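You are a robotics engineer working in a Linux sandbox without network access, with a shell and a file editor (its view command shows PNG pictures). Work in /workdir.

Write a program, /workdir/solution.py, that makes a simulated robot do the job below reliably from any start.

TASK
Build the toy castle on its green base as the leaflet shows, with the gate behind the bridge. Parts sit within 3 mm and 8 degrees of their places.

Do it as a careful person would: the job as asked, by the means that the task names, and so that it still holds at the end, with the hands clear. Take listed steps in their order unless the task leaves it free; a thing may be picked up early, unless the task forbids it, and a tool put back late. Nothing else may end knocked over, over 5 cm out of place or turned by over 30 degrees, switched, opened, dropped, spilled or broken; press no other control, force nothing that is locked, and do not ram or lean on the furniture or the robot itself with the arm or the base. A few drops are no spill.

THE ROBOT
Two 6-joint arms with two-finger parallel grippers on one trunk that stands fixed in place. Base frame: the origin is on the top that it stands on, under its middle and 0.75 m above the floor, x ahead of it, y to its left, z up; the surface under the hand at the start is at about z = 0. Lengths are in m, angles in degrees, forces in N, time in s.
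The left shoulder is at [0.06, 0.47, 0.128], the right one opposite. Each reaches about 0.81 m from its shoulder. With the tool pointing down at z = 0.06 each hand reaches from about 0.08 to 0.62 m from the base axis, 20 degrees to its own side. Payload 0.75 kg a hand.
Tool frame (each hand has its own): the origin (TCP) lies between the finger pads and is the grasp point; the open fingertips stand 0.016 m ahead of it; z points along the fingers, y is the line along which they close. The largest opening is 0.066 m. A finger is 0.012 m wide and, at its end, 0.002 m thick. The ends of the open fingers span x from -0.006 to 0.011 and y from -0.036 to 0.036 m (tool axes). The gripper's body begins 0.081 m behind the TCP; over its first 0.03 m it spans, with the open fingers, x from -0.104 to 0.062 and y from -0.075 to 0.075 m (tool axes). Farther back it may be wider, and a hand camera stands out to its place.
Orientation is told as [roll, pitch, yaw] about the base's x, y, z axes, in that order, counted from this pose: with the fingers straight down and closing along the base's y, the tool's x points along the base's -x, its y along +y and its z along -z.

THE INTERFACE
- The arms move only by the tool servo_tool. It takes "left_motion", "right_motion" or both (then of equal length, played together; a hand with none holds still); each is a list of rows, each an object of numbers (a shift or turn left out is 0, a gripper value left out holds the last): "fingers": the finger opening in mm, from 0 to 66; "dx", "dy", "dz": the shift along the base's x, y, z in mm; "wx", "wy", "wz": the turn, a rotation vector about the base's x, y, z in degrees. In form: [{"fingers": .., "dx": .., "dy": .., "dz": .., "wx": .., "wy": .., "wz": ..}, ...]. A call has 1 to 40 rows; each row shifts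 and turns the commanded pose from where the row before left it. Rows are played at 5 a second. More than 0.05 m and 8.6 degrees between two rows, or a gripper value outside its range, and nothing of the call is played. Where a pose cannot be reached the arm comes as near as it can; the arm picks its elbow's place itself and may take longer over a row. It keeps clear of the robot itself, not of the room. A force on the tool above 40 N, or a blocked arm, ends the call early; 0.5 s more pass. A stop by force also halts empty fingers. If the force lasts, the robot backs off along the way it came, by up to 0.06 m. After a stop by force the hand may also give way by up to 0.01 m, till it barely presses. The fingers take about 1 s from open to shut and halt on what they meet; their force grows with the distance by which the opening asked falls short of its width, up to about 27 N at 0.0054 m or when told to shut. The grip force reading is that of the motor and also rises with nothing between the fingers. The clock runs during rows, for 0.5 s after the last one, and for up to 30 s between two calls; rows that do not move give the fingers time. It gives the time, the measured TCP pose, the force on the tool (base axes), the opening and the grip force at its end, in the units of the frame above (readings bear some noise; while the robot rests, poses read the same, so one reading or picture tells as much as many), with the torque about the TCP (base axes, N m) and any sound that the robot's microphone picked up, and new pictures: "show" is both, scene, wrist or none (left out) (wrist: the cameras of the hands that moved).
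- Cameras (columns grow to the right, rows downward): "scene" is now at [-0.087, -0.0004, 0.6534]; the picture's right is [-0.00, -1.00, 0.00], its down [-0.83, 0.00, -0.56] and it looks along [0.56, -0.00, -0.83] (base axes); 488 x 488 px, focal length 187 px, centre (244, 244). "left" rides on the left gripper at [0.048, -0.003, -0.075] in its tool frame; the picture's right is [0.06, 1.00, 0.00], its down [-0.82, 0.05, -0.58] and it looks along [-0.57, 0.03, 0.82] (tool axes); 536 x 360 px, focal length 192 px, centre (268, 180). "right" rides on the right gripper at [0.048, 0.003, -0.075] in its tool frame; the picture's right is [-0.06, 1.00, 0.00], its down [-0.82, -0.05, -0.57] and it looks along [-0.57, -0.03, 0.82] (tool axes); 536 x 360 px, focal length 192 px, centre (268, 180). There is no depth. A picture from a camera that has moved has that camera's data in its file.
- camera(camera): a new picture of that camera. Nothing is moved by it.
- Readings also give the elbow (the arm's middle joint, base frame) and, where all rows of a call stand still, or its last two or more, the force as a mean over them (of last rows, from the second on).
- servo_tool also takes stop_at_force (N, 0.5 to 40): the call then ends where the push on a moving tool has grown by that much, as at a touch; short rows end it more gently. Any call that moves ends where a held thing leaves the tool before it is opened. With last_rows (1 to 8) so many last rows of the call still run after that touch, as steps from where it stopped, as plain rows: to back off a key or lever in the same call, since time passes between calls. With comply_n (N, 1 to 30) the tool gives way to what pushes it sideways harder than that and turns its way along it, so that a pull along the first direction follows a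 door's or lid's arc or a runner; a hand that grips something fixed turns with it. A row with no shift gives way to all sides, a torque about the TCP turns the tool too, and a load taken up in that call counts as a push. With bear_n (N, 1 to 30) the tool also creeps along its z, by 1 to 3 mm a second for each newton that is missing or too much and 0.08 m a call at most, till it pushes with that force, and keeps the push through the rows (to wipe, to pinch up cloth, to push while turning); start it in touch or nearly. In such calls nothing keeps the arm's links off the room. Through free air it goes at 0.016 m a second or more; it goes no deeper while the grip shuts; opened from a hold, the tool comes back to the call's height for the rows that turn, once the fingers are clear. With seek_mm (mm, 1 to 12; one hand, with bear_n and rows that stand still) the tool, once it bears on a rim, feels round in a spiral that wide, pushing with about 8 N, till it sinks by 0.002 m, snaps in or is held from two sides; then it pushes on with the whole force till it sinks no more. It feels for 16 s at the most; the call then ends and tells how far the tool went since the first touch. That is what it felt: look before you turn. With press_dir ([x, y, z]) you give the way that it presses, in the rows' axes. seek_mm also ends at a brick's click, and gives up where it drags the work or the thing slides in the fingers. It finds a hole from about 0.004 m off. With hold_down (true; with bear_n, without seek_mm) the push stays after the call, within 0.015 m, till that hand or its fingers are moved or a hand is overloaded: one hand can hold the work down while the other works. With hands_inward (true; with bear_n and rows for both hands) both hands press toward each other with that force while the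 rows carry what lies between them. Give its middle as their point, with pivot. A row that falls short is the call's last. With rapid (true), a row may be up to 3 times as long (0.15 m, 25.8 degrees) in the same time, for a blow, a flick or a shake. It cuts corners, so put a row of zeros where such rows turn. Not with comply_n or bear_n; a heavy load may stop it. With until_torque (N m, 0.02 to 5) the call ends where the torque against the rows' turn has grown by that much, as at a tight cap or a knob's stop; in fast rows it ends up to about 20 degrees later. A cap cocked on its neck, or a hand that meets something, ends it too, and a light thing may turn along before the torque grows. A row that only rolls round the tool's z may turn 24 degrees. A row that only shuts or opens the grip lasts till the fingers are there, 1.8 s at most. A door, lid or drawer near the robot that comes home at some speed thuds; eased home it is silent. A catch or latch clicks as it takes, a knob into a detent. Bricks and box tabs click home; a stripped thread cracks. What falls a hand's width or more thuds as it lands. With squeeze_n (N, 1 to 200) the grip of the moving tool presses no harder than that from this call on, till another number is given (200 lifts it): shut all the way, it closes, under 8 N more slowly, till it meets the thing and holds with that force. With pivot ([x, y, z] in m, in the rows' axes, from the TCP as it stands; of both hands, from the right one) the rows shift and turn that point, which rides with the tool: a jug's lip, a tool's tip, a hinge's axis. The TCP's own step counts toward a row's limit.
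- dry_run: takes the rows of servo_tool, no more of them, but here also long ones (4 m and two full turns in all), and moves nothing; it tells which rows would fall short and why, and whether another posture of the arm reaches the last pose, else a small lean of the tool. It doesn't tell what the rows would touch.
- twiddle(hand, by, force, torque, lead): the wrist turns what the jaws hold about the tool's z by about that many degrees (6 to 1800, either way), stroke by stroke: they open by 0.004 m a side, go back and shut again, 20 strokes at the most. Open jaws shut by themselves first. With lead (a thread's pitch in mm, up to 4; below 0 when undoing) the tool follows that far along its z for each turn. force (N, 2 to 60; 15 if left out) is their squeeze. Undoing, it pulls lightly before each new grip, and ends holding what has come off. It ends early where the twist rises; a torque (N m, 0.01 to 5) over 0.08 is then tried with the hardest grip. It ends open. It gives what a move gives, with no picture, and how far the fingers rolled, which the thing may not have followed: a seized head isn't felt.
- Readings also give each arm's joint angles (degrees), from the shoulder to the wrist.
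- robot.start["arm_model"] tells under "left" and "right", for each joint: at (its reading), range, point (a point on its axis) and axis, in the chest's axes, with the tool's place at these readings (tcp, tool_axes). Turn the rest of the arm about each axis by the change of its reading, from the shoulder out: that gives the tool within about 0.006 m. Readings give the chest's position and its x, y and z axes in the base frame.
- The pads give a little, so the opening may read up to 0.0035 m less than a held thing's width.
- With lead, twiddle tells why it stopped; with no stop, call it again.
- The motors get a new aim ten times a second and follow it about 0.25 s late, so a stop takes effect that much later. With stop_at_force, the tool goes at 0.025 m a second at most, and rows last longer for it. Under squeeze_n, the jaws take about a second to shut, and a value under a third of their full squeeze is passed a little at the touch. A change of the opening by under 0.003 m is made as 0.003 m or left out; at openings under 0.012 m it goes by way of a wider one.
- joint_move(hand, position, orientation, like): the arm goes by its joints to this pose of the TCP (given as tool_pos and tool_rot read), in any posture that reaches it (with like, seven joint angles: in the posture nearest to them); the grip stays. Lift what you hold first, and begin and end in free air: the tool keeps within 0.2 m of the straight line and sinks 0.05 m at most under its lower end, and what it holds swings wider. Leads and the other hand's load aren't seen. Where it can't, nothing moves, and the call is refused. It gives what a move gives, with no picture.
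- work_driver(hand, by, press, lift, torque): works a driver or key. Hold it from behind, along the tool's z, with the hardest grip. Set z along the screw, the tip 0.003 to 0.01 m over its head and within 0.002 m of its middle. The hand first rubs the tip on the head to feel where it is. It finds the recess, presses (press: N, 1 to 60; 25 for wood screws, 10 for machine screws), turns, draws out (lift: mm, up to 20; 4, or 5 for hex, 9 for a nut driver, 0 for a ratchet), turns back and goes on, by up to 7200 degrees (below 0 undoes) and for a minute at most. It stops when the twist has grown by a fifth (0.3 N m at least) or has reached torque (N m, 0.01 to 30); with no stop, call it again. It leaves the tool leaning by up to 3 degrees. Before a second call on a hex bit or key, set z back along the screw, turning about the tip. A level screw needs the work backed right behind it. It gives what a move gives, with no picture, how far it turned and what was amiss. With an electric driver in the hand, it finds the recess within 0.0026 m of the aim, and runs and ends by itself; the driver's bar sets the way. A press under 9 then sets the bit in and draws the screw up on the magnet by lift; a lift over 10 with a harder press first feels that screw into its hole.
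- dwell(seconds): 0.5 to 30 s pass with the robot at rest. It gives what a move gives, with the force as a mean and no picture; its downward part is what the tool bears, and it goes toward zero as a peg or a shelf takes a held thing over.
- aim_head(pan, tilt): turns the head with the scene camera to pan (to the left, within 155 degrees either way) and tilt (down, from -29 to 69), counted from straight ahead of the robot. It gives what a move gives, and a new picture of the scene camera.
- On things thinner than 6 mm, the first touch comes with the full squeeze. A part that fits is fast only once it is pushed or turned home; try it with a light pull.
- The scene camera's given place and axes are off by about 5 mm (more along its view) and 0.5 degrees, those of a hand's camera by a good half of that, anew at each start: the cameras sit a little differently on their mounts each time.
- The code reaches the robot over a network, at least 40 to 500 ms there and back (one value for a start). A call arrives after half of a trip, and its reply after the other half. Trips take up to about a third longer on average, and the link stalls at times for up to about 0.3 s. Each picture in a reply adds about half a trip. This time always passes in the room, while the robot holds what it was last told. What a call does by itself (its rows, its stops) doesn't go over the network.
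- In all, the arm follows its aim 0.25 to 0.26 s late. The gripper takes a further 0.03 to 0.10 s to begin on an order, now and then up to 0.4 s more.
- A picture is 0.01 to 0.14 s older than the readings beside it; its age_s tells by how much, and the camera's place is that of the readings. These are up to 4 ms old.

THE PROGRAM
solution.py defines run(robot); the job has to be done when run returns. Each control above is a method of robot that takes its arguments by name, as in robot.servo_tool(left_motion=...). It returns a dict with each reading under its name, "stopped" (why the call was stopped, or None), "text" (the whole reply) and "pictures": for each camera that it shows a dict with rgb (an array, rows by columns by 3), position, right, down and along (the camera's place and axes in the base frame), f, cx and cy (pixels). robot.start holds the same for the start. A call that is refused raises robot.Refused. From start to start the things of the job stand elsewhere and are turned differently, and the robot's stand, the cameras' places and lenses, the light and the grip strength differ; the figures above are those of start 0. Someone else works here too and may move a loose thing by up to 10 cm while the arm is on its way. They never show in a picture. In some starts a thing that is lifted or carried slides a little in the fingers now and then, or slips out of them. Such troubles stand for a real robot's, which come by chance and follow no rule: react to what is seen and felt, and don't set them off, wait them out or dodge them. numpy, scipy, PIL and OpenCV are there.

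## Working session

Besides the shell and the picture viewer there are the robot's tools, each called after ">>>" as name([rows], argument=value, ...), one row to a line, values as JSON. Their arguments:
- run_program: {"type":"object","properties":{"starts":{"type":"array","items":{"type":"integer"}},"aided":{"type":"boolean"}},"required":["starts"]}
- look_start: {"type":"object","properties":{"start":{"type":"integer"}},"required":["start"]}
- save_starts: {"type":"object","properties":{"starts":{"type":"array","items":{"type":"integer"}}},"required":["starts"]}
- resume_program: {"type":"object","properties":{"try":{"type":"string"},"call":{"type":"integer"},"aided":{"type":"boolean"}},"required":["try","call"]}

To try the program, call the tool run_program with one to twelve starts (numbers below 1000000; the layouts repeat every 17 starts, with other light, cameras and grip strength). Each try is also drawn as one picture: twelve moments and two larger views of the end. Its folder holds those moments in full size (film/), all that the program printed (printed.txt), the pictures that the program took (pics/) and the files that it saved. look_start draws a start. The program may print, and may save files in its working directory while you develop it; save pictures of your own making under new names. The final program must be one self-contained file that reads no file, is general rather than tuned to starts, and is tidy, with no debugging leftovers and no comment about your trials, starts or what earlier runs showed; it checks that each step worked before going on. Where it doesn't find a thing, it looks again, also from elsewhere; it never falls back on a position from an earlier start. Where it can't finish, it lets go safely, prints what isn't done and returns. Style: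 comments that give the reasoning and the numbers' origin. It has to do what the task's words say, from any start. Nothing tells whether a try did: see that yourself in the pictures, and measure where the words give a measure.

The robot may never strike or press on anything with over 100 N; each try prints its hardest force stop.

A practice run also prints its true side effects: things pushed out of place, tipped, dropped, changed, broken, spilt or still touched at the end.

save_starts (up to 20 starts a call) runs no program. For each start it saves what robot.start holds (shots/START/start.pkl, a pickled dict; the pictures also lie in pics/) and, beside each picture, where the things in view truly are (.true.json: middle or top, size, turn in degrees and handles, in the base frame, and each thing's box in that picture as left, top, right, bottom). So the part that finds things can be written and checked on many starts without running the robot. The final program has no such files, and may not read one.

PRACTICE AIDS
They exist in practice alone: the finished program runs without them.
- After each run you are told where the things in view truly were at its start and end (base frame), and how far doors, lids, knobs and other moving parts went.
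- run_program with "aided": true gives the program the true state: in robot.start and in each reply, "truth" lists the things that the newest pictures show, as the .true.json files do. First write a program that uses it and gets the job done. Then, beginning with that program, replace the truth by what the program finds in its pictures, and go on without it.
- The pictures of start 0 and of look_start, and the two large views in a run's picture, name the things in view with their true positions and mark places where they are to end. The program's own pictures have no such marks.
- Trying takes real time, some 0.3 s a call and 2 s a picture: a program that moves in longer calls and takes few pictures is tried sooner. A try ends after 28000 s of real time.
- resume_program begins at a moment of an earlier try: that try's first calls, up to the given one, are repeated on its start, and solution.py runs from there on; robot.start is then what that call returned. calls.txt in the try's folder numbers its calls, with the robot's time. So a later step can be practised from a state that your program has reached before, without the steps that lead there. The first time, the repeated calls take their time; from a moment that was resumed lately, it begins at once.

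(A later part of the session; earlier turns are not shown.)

View /workdir/runs/033_start105/film.png

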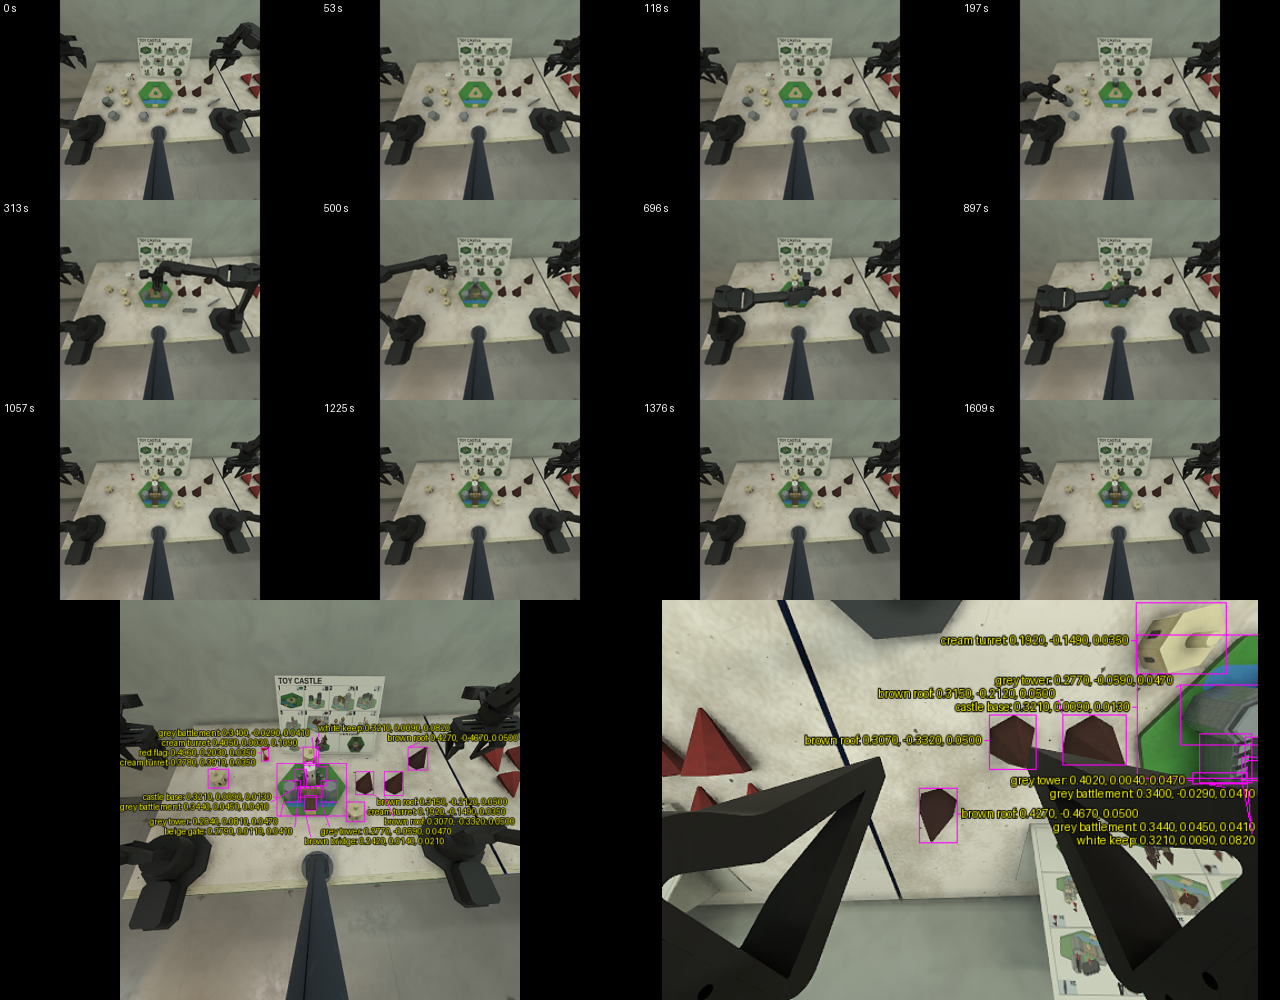

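```bash
cd /workdir; ls runs/033_start105 runs/033_start105/film; ls runs/033_start105/pics | wc -l; cat src/h_job.py
```

```text
runs/033_start105:
calls.txt
film
film.png
pics
printed.txt
solution.py

runs/033_start105/film:
00_0s.png
01_53s.png
02_118s.png
03_197s.png
04_313s.png
05_500s.png
06_696s.png
07_897s.png
08_1057s.png
09_1225s.png
10_1376s.png
11_1609s.png
538
from g_plan import *  #DEV


# ---------------------------------------------------------------------------------------------
# The job.
# ---------------------------------------------------------------------------------------------

class Place:
    """Where a part belongs, in the base's frame, and the heights over that at which it has to find
    a peg or a slot. `on` are the places that hold it."""

    def __init__(self, kind, T, entries, on=()):
        self.kind, self.T, self.entries, self.on = kind, T, entries, on
        self.part = None


def leaflet_steps():
    """The leaflet's steps 2 to 9. Within a step, what is farthest from the hand goes in first."""
    def storey(kind, height, entry, under):
        return {a: Place(kind, pose(polar(STUD_CIRCLE, a, height), yaw=a + 180), [entry], under and [under[a]])
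                for a in (0, 240, 120)}

    def wall(kind, a, b):
        return Place(kind, pose((towers[a].T[:3, 3] + towers[b].T[:3, 3]) / 2, yaw=(a + b) / 2 + 90),
                     [TOWER_SHOULDER, 55.3], [towers[a], towers[b]])

    towers = storey("tower", PLATE, 12.1, ())
    turrets = storey("turret", PLATE + TOWER_SHOULDER, 8.2, towers)
    roofs = storey("roof", PLATE + TOWER_SHOULDER + TURRET_CAP, 24, turrets)
    keep = Place("keep", pose((0, 0, PLATE)), [14.2])
    return [*towers.values(), wall("gate", 120, 240), wall("battlement", 240, 0), wall("battlement", 0, 120), keep,
            Place("bridge", pose((np.mean(PINS), 0, PLATE)), [10]), *turrets.values(),
            Place("flag", pose((0, 0, PLATE + KEEP_CAP), yaw=-90), [12.1], [keep]), roofs[120], roofs[0], roofs[240]]


SLOTS = [polar(29, angle) for angle in (-30, 30)]  # their middles, in a tower's frame

# Views of the table for the left hand, mirrored for the right: x, y, heading and pitch. They are
# high enough to pass over any part, and turn the wrist enough to tell its joints' zeros apart.
VIEWPOINTS = [(300, 110, -60, 10), (220, 120, 5, 0), (400, 230, -10, 0), (260, 290, 40, -10),
              (140, 220, -20, -10), (330, 400, -100, -5), (290, 250, -140, 5)]

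# N: many times a part's weight, and far from harming it. A roof is a wedge between the fingers: a
# light squeeze may let it slide and a hard one drive it out, so after a slip the other is tried.
SQUEEZE, ROOF_SQUEEZES = 20.0, (18.0, 12.0)
JOSTLED = (1.5, 1.5, 0.05, 0.05, 0.05, 3)  # doubt in the pose of a part that has settled on its peg
TRIES = 10      # at one peg or slot, or at finding a move that the robot allows
PATIENCE = 10   # troubles with no more parts in place than before; a vain search counts thrice
STEPS = 150     # moves in all: 15 parts, some twice, and room for taking the castle down again


class NotFound(Trouble):
    """The whole table has been searched in vain."""


def hand_pose(arm, x, y, z, heading=0, pitch=0):
    return pose((x, arm.sign * y, z), turn(0, 0, arm.sign * heading) @ turn(0, -pitch, 0) @ DOWN)


class Job:
    def __init__(self, robot):
        self.scene, self.places = Scene(robot), leaflet_steps()
        self.planner = Planner(self.scene)
        self.arms = self.scene.arms
        self.chance = np.random.default_rng(0)
        self.mishaps, self.unloading, self.roof_slips = (Trouble, robot.Refused), None, 0

    # Getting about

    def make_way(self, arm):
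        self.park(self.arms[arm is self.arms[0]])

    def travel(self, arm, goal):
        self.make_way(arm)
        self.cross(arm, goal)

    def cross(self, arm, goal):
        """Rise into the open and go over to the goal, or to where it is open above the goal."""
        obstacles = self.scene.obstacles(arm) + self.scene.halos(arm)
        start = in_the_open(arm, arm.T, obstacles)
        if start[2, 3] > arm.T[2, 3]:
            arm.glide(start, 12)
        arm.follow(route(arm, in_the_open(arm, goal, obstacles), obstacles))

    def park(self, arm):
        home = hand_pose(arm, 250, 420, 270)
        if norm(offset(arm.T, home)) > 40:
            self.cross(arm, home)
            arm.anchor()

    # Looking

    def viewpoints(self):
        return [(arm, hand_pose(arm, x, y, 235, *turned)) for arm in self.arms for x, y, *turned in VIEWPOINTS]

    def viewpoints_round(self, point, away=125):
        """Up to four poses from which a hand's camera sees this point between the fingers."""
        found = []
        for arm in sorted(self.arms, key=lambda arm: norm(arm.shoulder - point)):
            for swing in (0, 60, -60):
                heading = yaw_of((point - arm.shoulder)[:, None]) + swing
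                R = turn(0, 0, heading) @ turn(0, -15, 0) @ DOWN
                T = pose(point + polar(-away, heading, max(120, 200 - point[2])), R)
                if arm.spare(arm.joints_for(T)) > 4:
                    found.append((arm, T))
        return found[:4]

    def tour(self, viewpoints, touched=None):
        """Look from each of these poses that can be reached."""
        for arm, T in viewpoints:
            try:
                self.travel(arm, T)
            except Trouble as trouble:
                print(f"A viewpoint is left out: {trouble}.")
                arm.anchor()
            else:
                if arm.opening < WIDEST - 4:
                    arm.set_fingers(WIDEST)
                yield arm, *self.scene.look(arm, touched)

    def survey(self):
        """Both hands go over their halves of the table. That also teaches them their flaws."""
        self.scene.find_base()
        for arm, view, _ in self.tour(self.viewpoints()):
            self.scene.find(arm, view, lying=False)

    def sweep(self, viewpoints):
        """Search the view from each of these poses, till nothing is missing; returns the views. One
        picture leaves a fallen part's distance and turn in doubt, so a find is seen from more sides."""
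        scene, views = self.scene, []
        for arm, view, _ in self.tour(viewpoints):
            views.append(view)
            for part in scene.find(arm, view, lying=True):
                sides = self.viewpoints_round(part.middle())[:3]
                more = [view for _, view, _ in self.tour(sides, {part: spread(LYING)})]
                scene.parts = [other for other in scene.parts if other is not part]
                scene.study(part.kind, [view, *more], part.middle(), 35, [part.T])
            if not scene.missing():
                break
        return views

    def hunt(self):
        """Look for what is missing: round where it last was, down into the castle, then all over."""
        scene, castle = self.scene, self.scene.base.T[:3, 3]
        for centre, away in [*((part.middle() * [1, 1, 0], 125) for part in scene.lost[-3:]), (castle, 30)]:
            views = self.sweep(self.viewpoints_round(centre + self.chance.normal(0, (10, 10, 0)), away))
            for kind in scene.missing() if views else ():
                scene.study(kind, views, centre, 150)
            if not scene.missing():
                break
        else:
            scatter = (20, 20, 5, 0, 0, 12)  # a search that is done again must not give the same pictures
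            far = [(arm, nudge(self.chance.normal(0, scatter), T[:3, 3]) @ T) for arm, T in self.viewpoints()]
            centre = scene.lost[0].middle() if scene.lost else castle
            self.sweep(sorted(far, key=lambda viewpoint: norm(viewpoint[1][:2, 3] - centre[:2])))
        if scene.missing():
            raise NotFound(f"not to be found: {', '.join(scene.missing())}")
        scene.lost = []

    def take_stock(self):
        """Know where all parts are. A loose one that has come to sit in an empty place counts as built."""
        scene = self.scene
        if scene.missing():
            self.hunt()
        for place, part in itertools.product(self.places, scene.parts):
            if not (place.part or part.parent) and self.sits_well(place, part):
                part.T, part.parent, place.part = settled(part.kind, part.T, place.T[2, 3]), scene.base, part
                trace("  ADOPT", part.kind)  #DEV

    # Places

    def built(self):
        return [place.part for place in self.places if place.part]

    def reopen(self, part):
        """Count a part as loose again."""
        for place in self.places:
            if place.part is part:
                place.part = part.parent = None

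    def sits_well(self, place, part):
        """Whether the part is within the task's 3 mm, and its 8 degrees less the doubt in the pictures."""
        errors = [offset(self.scene.base.T @ place.T @ twin, part.T) for twin in twins(place.kind)]
        if place.part: trace("  sits", place.kind, min(errors, key=lambda error: norm(error[3:])), versus(part), versus(self.scene.base))  #DEV
        return part.kind == place.kind and norm(errors[0][:3]) < 3 and min(norm(error[3:]) for error in errors) < 5.5

    def confirm(self, place, views):
        """See that a part sits in its place, with more views from other sides if need be. If it does
        not, it is a loose part again. One that is hidden from all sides is left as it is."""
        scene, part = self.scene, place.part
        more = self.tour(self.viewpoints_round(part.middle()), {part: spread(JOSTLED)})
        for news in itertools.chain([[]], ([view] for _, view, _ in more)):
            views += news
            found, quality = scene.refit(part, views)
            trace("  refit", part.kind, len(views), quality)  #DEV
            if quality > (0.55 if len(views) < 4 else 0.48) and self.sits_well(place, found):
                return True
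        if quality:
            self.reopen(part)
            part.T, view = found.T, max(views, key=lambda view: len(view.edge_points(part, scene.standing())[0]))
            if quality < 0.7 and not pin_down(view, part, [part], scene.standing(), spread((3, 3, 5, 5, 5, 5)), 0.65):
                scene.forget(part)
        return not quality

    def inspect(self):
        """Look at the castle from both sides, and more closely at what does not show well, from the
        top down. What bears a part that sits well must sit well, too. Returns what is out of place."""
        scene, wrong = self.scene, []
        viewpoints = dict(reversed(self.viewpoints_round(carry(scene.base.T, 50 * UP))))
        views = [view for _, view, _ in self.tour(viewpoints.items())]
        for place in reversed(self.places):
            if place.part and not any(other.part and place in other.on for other in self.places):
                if place.kind == "tower":  # its slots may have been hidden from the hand that took it
                    face(place.part, views, scene.standing(), scene.doubt(place.part))
                if not self.confirm(place, views):
                    wrong.append(place.kind)
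        return wrong

    def seat(self, place):
        """The pose to aim at. Pegs and slots have about 1 mm of play, so it follows the parts that
        hold it, as far as it must."""
        T = self.scene.base.T @ place.T
        under = [holder.part.T if holder.part else self.seat(holder) for holder in place.on]
        if len(under) == 2:
            slots = [min(carry(tower, SLOTS), key=lambda slot: norm(slot - T[:3, 3])) for tower in under]
            along = (slots[0] - slots[1]) * np.sign((slots[0] - slots[1]) @ T[:3, 0])
            return pose([*((slots[0] + slots[1]) / 2)[:2], T[2, 3]], yaw=np.degrees(np.arctan2(along[1], along[0])))
        if under:
            aside = (under[0][:3, 3] - T[:3, 3]) * [1, 1, 0]
            twist = offset(T, under[0])[5] / 2 if place.kind == "turret" else 0
            return shifted(T, aside - unit(aside) * min(norm(aside), 0.5)) @ pose(yaw=twist)
        return T

    # Handling

    def approach(self, move):
        """Bring the open fingers round the part, with a look at each stage. They open wider than
        they must where there is room."""
        scene, arm, part, grip = self.scene, move.arm, move.part, move.grip
        expected, others = part.T, [body for body in scene.standing() if body is not part]

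        def room(opening):
            return min(clearance(arm.parts(part.T @ grip.T, opening), others), arm.own_gap(part.T @ grip.T, opening))

        self.travel(arm, backed(part.T @ grip.T, grip.back))
        wide = min(grip.opening + WIDER, WIDEST)
        arm.set_fingers(wide if room(wide) > min(8, room(grip.opening) - 0.5) else grip.opening)
        if arm.miss(backed(part.T @ grip.T, grip.back)) > 15:
            scene.look(arm)
        for distance, tolerance in (grip.back, 2), (0, 1.2):
            if scene.missing() or norm(offset(expected, part.T)) > 12 or room(arm.opening) < 1.5:
                raise Trouble(f"things are not where they were, near the {part.kind}")
            arm.glide(backed(part.T @ grip.T, distance), 15, free=distance > 0)
            view, qualities = scene.look(arm)
            tint = tint_of(part, view, others) if is_standing(part) else 1
            trace("  tint", tint, "miss", arm.miss(backed(part.T @ grip.T, distance)), "opening", arm.opening)  #DEV
            if part in scene.parts and (qualities.get(part, 0) < 0.45 or tint < 0.25):
                scene.forget(part)
            if part not in scene.parts or not distance and arm.miss(part.T @ grip.T) > 8:
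                raise Trouble(f"the {part.kind} is not where the fingers are to shut")
            arm.settle(backed(part.T @ grip.T, distance), tolerance)

    def take(self, move):
        """Shut the fingers on the part and lift it."""
        arm, part, grip = move.arm, move.part, move.grip
        self.approach(move)
        trace(" grasp error", offset(arm.T, part.T @ grip.T), versus(part))  #DEV
        arm.set_fingers(0, squeeze_n=ROOF_SQUEEZES[self.roof_slips % 2] if part.kind == "roof" else SQUEEZE)
        trace(" closed", arm.opening, grip.width, arm.squeeze)  #DEV
        if abs(arm.opening - grip.width) > 4.5:  # the pads give by up to 3.5 mm
            arm.set_fingers(grip.opening)
            arm.glide(backed(arm.T, grip.back), 15)
            raise Trouble(f"the fingers have not shut on the {part.kind} as they should")
        # The pads have centred and squared it; along them it is where it was seen.
        off = offset(np.eye(4), inverse(arm.T) @ part.T @ grip.T) * [1, 0, 1, 0, 1, part.kind == "flag"]
        part.T, part.parent = arm.T @ as_pose(off) @ inverse(grip.T), arm
        arm.held = part
        arm.glide(shifted(arm.T, 30 * UP), 10)

    def put(self, arm, seat, entries, under=()):
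        """Lower the held part to the pose that seat() gives, on the things `under` it. The arm is soft:
        where the part lands on a rim, it stays behind its command and presses with only 2 to 4 N."""
        part, scene, hover = arm.held, self.scene, entries[0] + 4
        # A part that has sunk by 7 mm has found its peg or slot. On the table nothing can catch.
        stages, slack = [entry - 7 for entry in entries if entry > 20], 3.5 if entries[0] else 7
        aside, touched = np.zeros(3), {}

        def above(height):
            return shifted(seat(), height * UP + aside) @ inverse(part.T) @ arm.T

        def look():
            qualities = scene.look(arm, touched)[1]
            if qualities.get(part, 0) < 0.42:
                raise Trouble(f"the {part.kind} is not in the fingers as it was")
            for thing in under:
                if qualities.get(thing, 1) < (0.42 if thing is scene.base else 0.3):
                    raise Trouble(f"the {thing.kind} is not where it was")

        def has_room():
            """Whether the hand, as it holds the part by now, can go down there and open."""
            others = [body for body in scene.standing() if body is not part]
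            hands = (arm.parts(above(height), arm.opening + WIDER - 2) for height in (0, hover / 2))
            return min(clearance(hand, others) for hand in hands) > 0.5

        def line_up():
            """Bring it over its place, till a look finds it there."""
            for count in range(4):
                look()
                trace(" hover error", offset(part.T, shifted(seat(), hover * UP)))  #DEV
                if not has_room():
                    raise Trouble(f"the {part.kind} has slid too far in the fingers")
                near = count and arm.miss(above(hover)) < 3
                arm.settle(above(hover), 0.9 if count else 2.5, carry(inverse(arm.T), part.T[:3, 3]))
                if near:
                    break
            trace(" entry error", offset(part.T, shifted(seat(), hover * UP)), "aside", aside)  #DEV

        def sinks_to(height):
            """Lower it and look. If it is held up but not cocked, draw it a little past the middle."""
            past = np.zeros(3)
            for _ in range(2):
                arm.glide(shifted(above(height), past), 4, free=False)
                trace(" down to", height, "left", offset(arm.T, above(height)))  #DEV
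                look()
                error = offset(shifted(seat(), height * UP), part.T)
                trace(" is at", height, error)  #DEV
                if error[2] < slack or norm(error[3:5]) > 6:
                    break
                past = -np.clip(error[:3], -1.5, 1.5) * [1, 1, 0]
            return error[2] < slack and norm(error[3:5]) < slack

        def slides_home():
            arm.glide(above(0), 4, free=False)
            trace(" home, left", offset(arm.T, above(0)))  #DEV
            return arm.T[2, 3] - above(0)[2, 3] < 7

        self.travel(arm, above(hover + 15))
        for attempt in range(TRIES):
            line_up()
            caught = next((height for height in stages or [0] if not sinks_to(height)), None)
            if caught is None and (not stages or slides_home()):
                return
            # The pictures may be off by most of a mm. A wall that has met a tower's shoulder is raised
            # at that end, and is next aimed away from it. Other misses are not told apart.
            if len(stages) > 1 and caught == stages[0]:
                aside = aside + 0.7 * np.tanh(offset(seat(), part.T)[3:] @ seat()[:3, 1] / 2) * seat()[:3, 0]
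            else:
                aside = aside / 2 + self.chance.normal(0, 0.08 * (attempt + 1), 3) * [1, 1, 0]
            touched[scene.base] = spread((1.5, 1.5, 0.02, 0.02, 0.02, 0.7))
            # Cocked on a peg, it would take that along. So it is righted as it rises, where there is room.
            rise = max(0, Body(seat(), part.shape).lowest() + hover + 8 - part.lowest())
            arm.glide(above(hover + 8) if has_room() else shifted(arm.T, rise * UP), 10, free=False)
        raise Trouble(f"the {part.kind} does not go in")

    def let_go(self, arm, floor=0.0):
        """Open the fingers, so that the part sinks the last bit to this height, and draw them back."""
        part, grip = arm.held, grip_of(arm)
        arm.set_fingers(grip.opening)
        part.T, part.parent, arm.held = settled(part.kind, part.T, floor), None, None
        arm.glide(backed(arm.T, grip.back), 15)

    def set_down(self, arm, T):
        part = arm.held
        self.put(arm, lambda: T, [0])
        self.let_go(arm)
        self.scene.look(arm, {part: 4 * self.scene.doubt(part)})

    def feel_down(self, arm):
        """For a part that cannot be made out in the fingers, or has no good place to go: lower the
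        hand, over a free spot if it can be, until it stays behind its command, and let go."""
        part, scene = arm.held, self.scene
        with contextlib.suppress(*self.mishaps):
            spot = next(stands[0].T for stands in self.planner.free_stands(part, [np.eye(4)], scene.base) if stands)
            self.travel(arm, pose([*spot[:2, 3], 130], arm.T[:3, :3]))
        goal = arm.T
        with contextlib.suppress(*self.mishaps):
            while arm.T[2, 3] - goal[2, 3] < 5 and clearance(arm.parts(goal, WIDEST), scene.obstacles(arm)) > 8:
                goal = shifted(goal, -5 * UP)
                arm.glide(goal, 5, free=False)
        scene.forget(part)
        self.let_go(arm)

    def choose(self, place):
        """The next move toward filling this place, and whether it ends there. Like parts are
        shared out among the places that are left so that all of them come easiest."""
        scene, planner = self.scene, self.planner
        for part in sorted(scene.parts, key=lambda part: -part.middle()[2]):
            if not part.parent and (not is_standing(part) or part.gap(scene.base) < 10):  # it has fallen
                start = Stand(scene, part, part.T)
                move = planner.detour(start)
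                return move.cost > 30 and planner.make_room(start, self.built()) or move, False
        places = [other for other in self.places if other.kind == place.kind and not other.part]
        starts = [Stand(scene, part, part.T) for part in scene.parts if part.kind == place.kind and not part.parent]
        ends = [[Stand(scene, starts[0].part, self.seat(other) @ twin, other.entries[0] + 20)
                 for twin in twins(place.kind)] for other in places]
        moves = [[planner.move(start, stands) for stands in ends] for start in starts]
        costs = [[min(move.cost, 15) for move in row] for row in moves]
        shares = itertools.permutations(range(len(starts)))
        first = min(shares, key=lambda share: sum(costs[n][m] for m, n in enumerate(share[:len(places)])))[0]
        if costs[first][0] < 15:
            return moves[first][0], True
        return planner.make_room(starts[first], []) or planner.detour(starts[first], ends[0]), False

    def is_allowed(self, move):
        """Ask the robot about both ends of a move before a part is touched."""
        self.make_way(move.arm)
        move.arm.set_fingers(move.grip.opening)
        return all(move.arm.can_reach([shifted(T, 30 * UP), shifted(T, -2 * UP), backed(T, move.grip.back)])
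                   for T in (move.part.T @ move.grip.T, move.goal @ move.grip.T))

    def fill(self, place):
        """One move toward filling this place."""
        for _ in range(TRIES):
            move, direct = self.choose(place)
            if move.cost == np.inf or self.is_allowed(move):
                break
            trace("  barred", move.arm.side, move.cost)  #DEV
            self.planner.tried[move.part, move.arm, move.grip] += 10
        if move.cost == np.inf:
            raise Trouble(f"no way is found to take a {place.kind}")
        arm, part = move.arm, move.part
        trace("MOVE", part.kind, f"lean {lean_of(part.T):.0f}>{lean_of(move.goal):.0f}", "start pitch", np.degrees(np.arcsin(-(part.T @ move.grip.T)[2, :2])), "w", move.grip.width, arm.side, "direct" if direct else "detour", f"cost {move.cost:.1f}", "from", part.T[:3, 3], "to", move.goal[:3, 3], "pitch", np.degrees(np.arcsin(-(move.goal @ move.grip.T)[2, :2])), "grip cost", move.grip.cost)  #DEV
        twin = inverse(self.seat(place)) @ move.goal
        self.planner.tried[part, arm, move.grip] += 1
        self.reopen(part)
        self.take(move)
        if direct:
            under = [self.scene.base, *(holder.part for holder in place.on)]
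            self.put(arm, lambda: self.seat(place) @ twin, place.entries, under)
            if part.kind == "tower":  # pushed outward on their studs, towers leave the walls 1 mm more room
                arm.glide(shifted(arm.T, 0.5 * UP - 3 * part.T[:3, 0]), 1, free=False)
            self.let_go(arm, place.T[2, 3])
            part.parent, place.part = self.scene.base, part
            if not self.confirm(place, [self.scene.look(arm, {part: spread(JOSTLED)})[0]]):
                raise Trouble(f"the {part.kind} has not stayed in its place")
        else:
            self.scene.look(arm)
            self.set_down(arm, move.goal)

    # The whole

    def unload(self, arm):
        """Set down what this hand holds, or note that it has slipped out."""
        scene, part = self.scene, arm.held
        self.roof_slips += part.kind == "roof"
        arm.set_fingers(0)
        if arm.opening < 1:
            scene.forget(part)
            arm.held = None
        elif scene.look(arm)[1].get(part, 0) < 0.5:
            self.feel_down(arm)
        elif norm(offset(part.T, settled(part.kind, part.T))) < 5:  # it has slid back onto the table
            self.let_go(arm)
        elif self.unloading is part or (T := self.planner.resting_place(arm)) is None:
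            self.feel_down(arm)
        else:
            self.unloading = part  # should this fail, it is not tried twice
            self.set_down(arm, T)
        self.unloading = None

    def free_hands(self):
        """Leave nothing in the hands, and take them aside."""
        for arm in self.arms:
            arm.anchor()
            if arm.held:
                self.unload(arm)
        for arm in sorted(self.arms, key=lambda arm: abs(arm.T[1, 3])):
            self.park(arm)

    def step(self, shaken):
        """Do the next thing that is to be done, and return whether there was any. After a trouble,
        nothing is taken for granted."""
        scene = self.scene
        if shaken:
            self.free_hands()
            if scene.base:
                scene.follow_base()
            else:
                self.survey()
            if self.built():
                self.inspect()
        self.take_stock()
        DEV["snapshot"](self)  #DEV
        if place := next((place for place in self.places if not place.part), None):
            self.fill(place)
        elif wrong := self.inspect():
            raise Trouble(f"out of place: {', '.join(wrong)}")
        else:
            self.free_hands()
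        return bool(place)

    def give_up(self):
        """Leave nothing in the hands. If there is no better way, a part goes down where it is."""
        with contextlib.suppress(*self.mishaps):
            self.free_hands()
        for arm in self.arms:
            with contextlib.suppress(*self.mishaps):
                if arm.held:
                    self.feel_down(arm)
                    self.park(arm)
        print("Not done:", ", ".join(place.kind for place in self.places if not place.part) or "the last check")

    def build(self, shaken=True):
        troubles = collections.Counter()  # by the number of parts that are in place
        for _ in range(STEPS):
            try:
                if not self.step(shaken):
                    print("The castle is built.")
                    return
                shaken = False
            except Exception as trouble:  # whatever it is, the hands must not be left as they are
                print(f"Trouble: {trouble}.")
                trace("TROUBLE", trouble, "" if isinstance(trouble, self.mishaps) else __import__("traceback").format_exc())  #DEV
                shaken = True
                troubles[len(self.built())] += 3 if isinstance(trouble, NotFound) else 1
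                if max(troubles.values()) > PATIENCE:
                    break
        self.give_up()


def run(robot):
    Job(robot).build()
```

```bash
cd /workdir && sed -n 1,12p runs/033_start105/calls.txt | cut -c1-200; ls runs/033_start105/pics | grep png | tr '\n' ' ' | cut -c1-6000; cat src/f_scene.py
```

```text
1 1.0 s joint_move
2 1.8 s joint_move
3 1.9 s dry_run
4 4.0 s servo_tool
5 4.8 s joint_move
6 5.0 s dry_run
7 8.1 s servo_tool
8 8.9 s joint_move
9 9.0 s camera
10 12.6 s dry_run
11 16.4 s servo_tool
12 16.5 s camera
000_left.png 000_right.png 000_scene.png 010_scene.png 014_left.png 018_left.png 021_left.png 025_left.png 029_left.png 033_left.png 036_left.png 043_right.png 047_right.png 051_right.png 054_right.png 058_right.png 062_right.png 065_right.png 079_left.png 088_scene.png 091_left.png 095_left.png 1000_left.png 1011_right.png 1013_right.png 1017_right.png 101_left.png 1022_right.png 1026_right.png 1029_right.png 1031_right.png 1035_right.png 1040_right.png 1046_scene.png 1049_right.png 1055_left.png 1066_right.png 1069_right.png 1078_right.png 1082_right.png 1085_right.png 1087_right.png 1089_right.png 1093_right.png 1098_scene.png 1101_right.png 1107_left.png 110_left.png 1118_right.png 1121_right.png 1128_right.png 1132_right.png 1135_right.png 1137_right.png 113_left.png 1140_right.png 1144_right.png 121_left.png 123_left.png 128_left.png 133_left.png 142_left.png 144_left.png 150_left.png 152_left.png 155_left.png 160_left.png 168_left.png 171_left.png 177_left.png 180_left.png 184_left.png 188_left.png 201_right.png 205_right.png 210_right.png 213_right.png 217_right.png 220_right.png 222_right.png 224_right.png 230_right.png 232_right.png 237_right.png 246_right.png 249_right.png 257_right.png 259_right.png 263_right.png 265_right.png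 270_right.png 279_right.png 282_right.png 290_right.png 293_right.png 296_right.png 300_right.png 303_right.png 315_left.png 318_left.png 325_left.png 327_left.png 332_left.png 334_left.png 336_left.png 338_left.png 342_left.png 344_left.png 349_left.png 358_left.png 361_left.png 369_left.png 372_left.png 376_left.png 380_left.png 391_right.png 393_right.png 395_right.png 402_right.png 406_right.png 411_right.png 414_right.png 425_left.png 429_left.png 436_left.png 438_left.png 442_left.png 446_left.png 455_left.png 458_left.png 463_left.png 465_left.png 471_left.png 473_left.png 475_left.png 478_left.png 482_left.png 485_left.png 487_left.png 489_left.png 494_left.png 496_left.png 498_left.png 500_left.png 505_left.png 508_left.png 510_left.png 512_left.png 515_left.png 519_left.png 521_left.png 523_left.png 527_left.png 533_scene.png 537_right.png 543_left.png 551_left.png 555_left.png 564_left.png 566_left.png 572_left.png 574_left.png 576_left.png 578_left.png 580_left.png 582_left.png 584_left.png 586_left.png 595_left.png 597_left.png 599_left.png 601_left.png 604_left.png 606_left.png 608_left.png 610_left.png 613_left.png 615_left.png 617_left.png 619_left.png 623_left.png 625_left.png 627_left.png 630_left.png 634_left.png 636_left.png 638_left.png 640_left.png 648_left.png 650_left.png 652_left.png 654_left.png 659_left.png 661_left.png 663_left.png 664_left.png 668_left.png 670_left.png 674_left.png 678_left.png 680_left.png 682_left.png 686_left.png 693_scene.png 696_right.png 702_left.png 713_right.png 716_right.png 722_right.png 727_right.png 730_right.png 732_right.png 736_right.png 740_right.png 745_scene.png 748_right.png 754_left.png 765_right.png 773_scene.png 776_right.png 782_left.png 792_right.png 794_right.png 797_right.png 803_right.png 807_right.png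 811_right.png 813_right.png 815_right.png 821_right.png 825_right.png 830_scene.png 833_right.png 839_left.png 849_right.png 851_right.png 855_right.png 860_right.png 864_right.png 867_right.png 870_right.png 874_right.png 878_right.png 883_scene.png 886_right.png 892_left.png 902_right.png 904_right.png 907_right.png 915_right.png 919_right.png 922_right.png 924_right.png 930_right.png 934_right.png 939_scene.png 942_right.png 948_left.png 958_right.png 960_right.png 963_right.png 970_right.png 974_right.png 977_right.png 979_right.png 981_right.png 985_right.png 991_scene.png 994_right.png 
from e_arm import *  #DEV


# ---------------------------------------------------------------------------------------------
# The scene: what stands where. Every picture corrects it, and the arm that took it.
# ---------------------------------------------------------------------------------------------

KIT = {"roof": 3, "tower": 3, "turret": 3, "gate": 1, "battlement": 2, "keep": 1, "bridge": 1, "flag": 1}
NEARBY = cells((30, 580), (-522.5, 523))   # where the parts are laid out
AFAR = cells((-25, 800), (-687.5, 688))    # as far as a hand gets, for what has rolled away


def spread(doubt, T=np.eye(4)):
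    """Covariance in base axes of six deviations along the axes of T."""
    R = block_diag(T[:3, :3], T[:3, :3])
    return R @ np.diag(np.square(doubt)) @ R.T


def pin_down(view, mover, bodies, others, doubt, least=0.47, leaps=()):
    """Fit one pose that may be far off. Unless the present one leads to a good fit, start again from
    the likeliest of many others within its doubt, also after each of the motions `leaps`. Returns
    the quality of the best; if that is under `least`, all stays as it was and the answer is 0."""
    start = {body: body.T for body in {mover, view, *bodies, *others} if mover in body.line()}

    def restore(poses, motion=np.eye(4)):
        for body, T in poses.items():
            body.T = motion @ T

    def attempt(motion, favour=0.0):
        restore(start, motion)
        fit = Fit([view], bodies, {mover: doubt}, others)
        seen, evidence = sum(map(fit.seen, bodies)), sum(map(fit.evidence, bodies))
        return evidence + favour * seen, 0.45 + evidence / max(seen, 1), {body: body.T for body in start}

    # Another pose has to be better by more than the qualities' scatter. Most of the flag's edges
    # are those of its pole, which fit well even if it has slid or turned.
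    tries = [attempt(np.eye(4), 0.04)]
    for leap in [np.eye(4), *leaps] if tries[0][1] < 0.6 or mover.shape is SHAPES["flag"] else ():
        restore(start, leap)
        steps = np.random.default_rng(0).multivariate_normal(np.zeros(6), 2 * doubt, 4000)
        motions = likely_steps(view, bodies, [*bodies, *others], steps, mover.middle())
        tries += [attempt((inverse(motion) if view in start else motion) @ leap) for motion in motions]
    _, quality, poses = max(tries, key=lambda t: t[0])
    restore(poses if quality >= least else start)
    return quality * (quality >= least)


@functools.cache
def halo(kind):
    """Where a loose part may be once someone has moved it by up to 100 mm."""
    height = SHAPES[kind].corners[:, 2].max() - 6
    return Shape([cylinder((-250, 270), (height, 270))], spacing=20.0)


class Scene:
    def __init__(self, robot):
        self.robot = robot
        self.arms = [Arm(robot, side) for side in ("left", "right")]
        self.base = self.leaflet = None
        self.parts, self.lost = [], []

    def missing(self):
        counts = {kind: count - sum(part.kind == kind for part in self.parts) for kind, count in KIT.items()}
        return {kind: count for kind, count in counts.items() if count}

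    def forget(self, part):
        trace("  FORGET", part.kind, part.T[:3, 3])  #DEV
        self.parts.remove(part)
        self.lost.append(part)
        part.parent = None

    def standing(self):
        """All that is there, but for the arms and what they hold."""
        bodies = [Body(pose(), CAMERA_POST), *map(Arm.foot, self.arms), self.leaflet, self.base, *self.parts]
        return [body for body in bodies if body and body.parent not in self.arms]

    def obstacles(self, arm):
        """All that this arm must keep clear of."""
        other = self.arms[arm is self.arms[0]]
        return self.standing() + other.parts(other.T, other.opening)

    def halos(self, arm):
        """An empty hand passes high over wherever a loose part may be by now. One that has slipped
        out over the base may have stayed that high."""
        loose = self.lost + [part for part in self.parts if not part.parent and not arm.held]
        lifts = [part.lowest() * (norm(part.middle()[:2] - self.base.T[:2, 3]) < 130) for part in loose]
        return [Body(pose([*part.middle()[:2], lift]), halo(part.kind)) for part, lift in zip(loose, lifts)]

    def doubt(self, thing):
        """How far a thing may be from where it was last seen, when nothing has touched it."""
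        if thing is self.base:
            return spread((1, 1, 0.02, 0.02, 0.02, 0.4))
        spin = spread((0, 0, 0, 0, 0, thing.kind == "flag"), thing.T)  # it is round
        if thing.parent is self.base:
            return spread((0.4, 0.4, 0.05, 0.05, 0.05, 1)) + 2 ** 2 * spin
        if thing.parent:  # flat pads leave it free to slide along them and to turn between them
            return spread((1, 0.4, 1, 0.5, 1.5, 0.6), thing.parent.T) + 0.7 ** 2 * spin
        return spread((1.5, 1.5, 0.02, 0.02, 0.02, 2) if is_resting(thing) else (1.5, 1.5, 1, 2, 2, 2)) + 8 ** 2 * spin

    def look(self, arm, touched=None):
        """Take a picture with this hand and correct all that it shows. `touched` gives wider doubts
        for things that may have moved. Returns the view, and for each thing that shows well enough
        the quality of its fit."""
        view, touched = arm.view(), touched or {}
        others = self.obstacles(arm)
        near = [thing for thing in [self.base, *self.parts] if thing is not arm.held
                and norm(thing.middle() - view.T[:3, 3]) < 480 and view.share(thing) > 0]
        if arm.held:
            self.find_in_hand(arm, view, others)
            others.append(arm.held)
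        steady = [thing for thing in near if thing not in touched] or near
        if steady:
            pin_down(view, arm, steady, others, arm.pose_doubt() + spread((1.5, 1.5, 0.5, 0.1, 0.1, 0.3)))
        for thing in near:
            if thing in touched:
                pin_down(view, thing, [thing], others, touched[thing])
        things, qualities = near + [arm.held] * bool(arm.held), {}
        # What does not fit must not pull the rest along: go again without it.
        start = {body: body.T for body in (arm, view, self.base, *self.parts)}
        while things:
            doubts = {arm: arm.pose_doubt(), **{thing: self.doubt(thing) for thing in things}}
            fit = Fit([view], things, doubts, others, (4, 2.5, 2))
            qualities.update({thing: fit.quality(thing) for thing in things if fit.shows(thing)})
            fitting = [thing for thing in things if qualities.get(thing, 1) > 0.42]
            trace(" look", arm.side, "moved", offset(arm.truly(arm.q), arm.T), " ".join(f"{t.kind[:4]}{'*' * (t is arm.held)}:{fit.quality(t):.2f}/{fit.seen(t):.0f}{versus(t) if t is arm.held or t is self.base or t in touched else ''}" for t in things if fit.shows(t)))  #DEV
            if fitting == things:
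                arm.learn(fit.doubt(arm))
                break
            things = fitting
            for body, T in start.items():
                body.T = T
        for thing in near:
            if thing in self.parts and thing.kind in FACINGS and not thing.parent and thing in things:
                if np.ptp(np.sort(thing.votes)[-2:]) < 120:
                    face(thing, [view], others, self.doubt(thing))
            if qualities.get(thing, 1) < 0.5 and not thing.parent:
                qualities[thing] = self.recheck(thing, qualities[thing], view, others)
        view.on_base = inverse(self.base.T) @ view.T  # this stays true when the base's pose is corrected
        return view, qualities

    def find_in_hand(self, arm, view, others):
        """A held part may have slid a little, or else have sunk between the pads or swung round their ends."""
        part = arm.held
        start = part.T  #DEV
        quality = pin_down(view, part, [part], others, 9 * self.doubt(part))
        if quality < 0.6:
            slips = [(15, 0), (30, 0), (50, 0), *((0, swing) for swing in (-75, -50, -25, 25, 50, 75))]
            leaps = [nudge(np.r_[-sunk * UP, swing * arm.T[:3, 1]], carry(arm.T, TIP)) for sunk, swing in slips]
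            pin_down(view, part, [part], others, spread((5, 1.5, 5, 8, 9, 5), arm.T), max(0.6, quality + 0.2), leaps)
        if norm(offset(start, part.T)) > 3.5: trace("  SLID", part.kind, offset(start, part.T))  #DEV

    def recheck(self, thing, before, view, others):
        """A loose thing is not seen well at its pose: look round that, and forget it if it is gone.
        From afar, its colour there is enough to keep it."""
        wide = (5, 5, 0.02, 0.02, 0.02, 3 if thing is self.base else 8) if is_resting(thing) else (3, 3, 3, 5, 5, 5)
        start = thing.T  #DEV
        quality = pin_down(view, thing, [thing], others, spread(wide), least=max(0.55, before + 0.15))
        trace("  recheck", thing.kind, start[:3, 3], f"{before:.2f} -> {quality:.2f} tint {tint_of(thing, view, others):.2f}", offset(start, thing.T))  #DEV
        if not quality and before < 0.33 and thing is not self.base:
            if norm(thing.middle() - view.T[:3, 3]) < 250 or tint_of(thing, view, others) < 0.7:
                self.forget(thing)
        return quality or before

    def refit(self, part, views):
        """A copy of a built part as these pictures together show it, free to stand high or to lean,
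        and the quality of its fit: 0 if they hardly show it. The flag is tried at several turns."""
        others, tries = [body for body in self.standing() if body is not part], []
        for view in views:
            view.T = self.base.T @ view.on_base
        for yaw in span(18, 6) if part.kind == "flag" else [0]:
            thing = Thing(part.kind, part.T @ pose(yaw=yaw))
            fit = Fit(views, [thing], {thing: (1.5, 1.5, 1.5, 1, 1, 3)}, others)
            tries.append((fit.evidence(thing), thing, max(fit.quality(thing), 0.01) * fit.shows(thing)))
        return max(tries, key=lambda t: t[0])[1:]

    def find(self, arm, view, lying):
        """Look through a picture for the parts that are missing, and return those that it shows."""
        where = [cell for cell in (AFAR if lying else NEARBY) if norm(cell - view.T[:3, 3]) < 450]
        if lying:
            where += list(carry(self.base.T, cells((-82.5, 83), (-82.5, 83), PLATE)))
        others, known, found = self.obstacles(arm), len(self.parts), []
        for kind, count in self.missing().items():
            found += search(kind, count, view, where, upright(kind), others)
            if lying:
                found += search(kind, count, view, where, toppled(kind), others, LYING)
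        for _, thing in sorted(found, key=lambda pair: -pair[0]):
            if thing.kind in self.missing() and not any(map(thing.overlaps, self.obstacles(arm))):
                trace("  found", thing.kind, thing.T[:3, 3], round(yaw_of(thing.T)), "lean", round(lean_of(thing.T)), round(_), versus(thing))  #DEV
                self.parts.append(thing)
        return self.parts[known:]

    def study(self, kind, views, centre, reach, guesses=()):
        """Look for a missing part in several pictures at once, however it lies."""
        others, found = self.standing(), []
        for T in [*guesses, *rummage(kind, views, centre, reach, others)]:
            thing = Thing(kind, T)
            face(thing, views, others, (6, 6, 6, 10, 10, 10), (6, 4, 2.5, 2))
            thing, fit = levelled(thing, views, others)
            tint = max(tint_of(thing, view, others) for view in views)
            trace("   study", kind, f"q {fit.quality(thing):.2f} ev {fit.evidence(thing):.0f} tint {tint:.2f} at", thing.middle(), "up", thing.T[2, :3], "low", round(thing.lowest(), 1), is_resting(thing), any(map(thing.overlaps, others)), level=2)  #DEV
            if fit.quality(thing) > 0.55 and fit.shows(thing) and tint > 0.5 and not any(map(thing.overlaps, others)):
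                found.append((fit.evidence(thing), thing))
        if found:
            self.parts.append(max(found, key=lambda pair: pair[0])[1])
            trace("  STUDY", kind, reach, [round(e) for e, _ in found], "at", self.parts[-1].middle(), "up", self.parts[-1].T[2, :3], "low", round(self.parts[-1].lowest(), 1))  #DEV
        if not found: trace("  STUDY", kind, reach, "nothing")  #DEV

    def head_views(self):
        """A picture from the head, and for as long as more are asked for, others with it turned."""
        for aim in (None, (15, 48), (-15, 64), (0, 56)):
            reply = self.robot.aim_head(pan=aim[0], tilt=aim[1]) if aim else self.robot.camera(camera="scene")
            view = View(reply["pictures"]["scene"], camera_pose(reply["pictures"]["scene"]))
            view.hidden |= view.cover([body for arm in self.arms for body in arm.parts(arm.T, arm.opening)], 0)
            yield view

    def find_base(self):
        """Find the base, and the leaflet that the arms must keep clear of."""
        for view in self.head_views():
            found = search("base", 1, view, cells((140, 530), (-192.5, 193)), upright("base"), ())
            self.base = found[0][1] if found else self.base
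            known = [self.base] if self.base else []
            found = search("leaflet", 1, view, cells((415, 640), (-220, 220)), upright("leaflet"), known)
            self.leaflet = found[0][1] if found else self.leaflet
            if self.base and self.leaflet:
                break
        if not self.base:
            raise Trouble("the base is not to be seen")
        trace("base", self.base.T[:3, 3], yaw_of(self.base.T), "leaflet", self.leaflet and self.leaflet.T[:3, 3])  #DEV

    def follow_base(self):
        """Find the base again with all that is built on it, which someone may have moved."""
        castle = [thing for thing in [self.base, *self.parts] if self.base in thing.line()]
        for view, reach in zip(self.head_views(), (40, 60, 60, 80)):
            if pin_down(view, self.base, castle, (), spread((reach, reach, 0.02, 0.02, 0.02, 8))):
                trace("base", self.base.T[:3, 3], yaw_of(self.base.T), versus(self.base))  #DEV
                return
        raise Trouble("the base is not to be seen")
```

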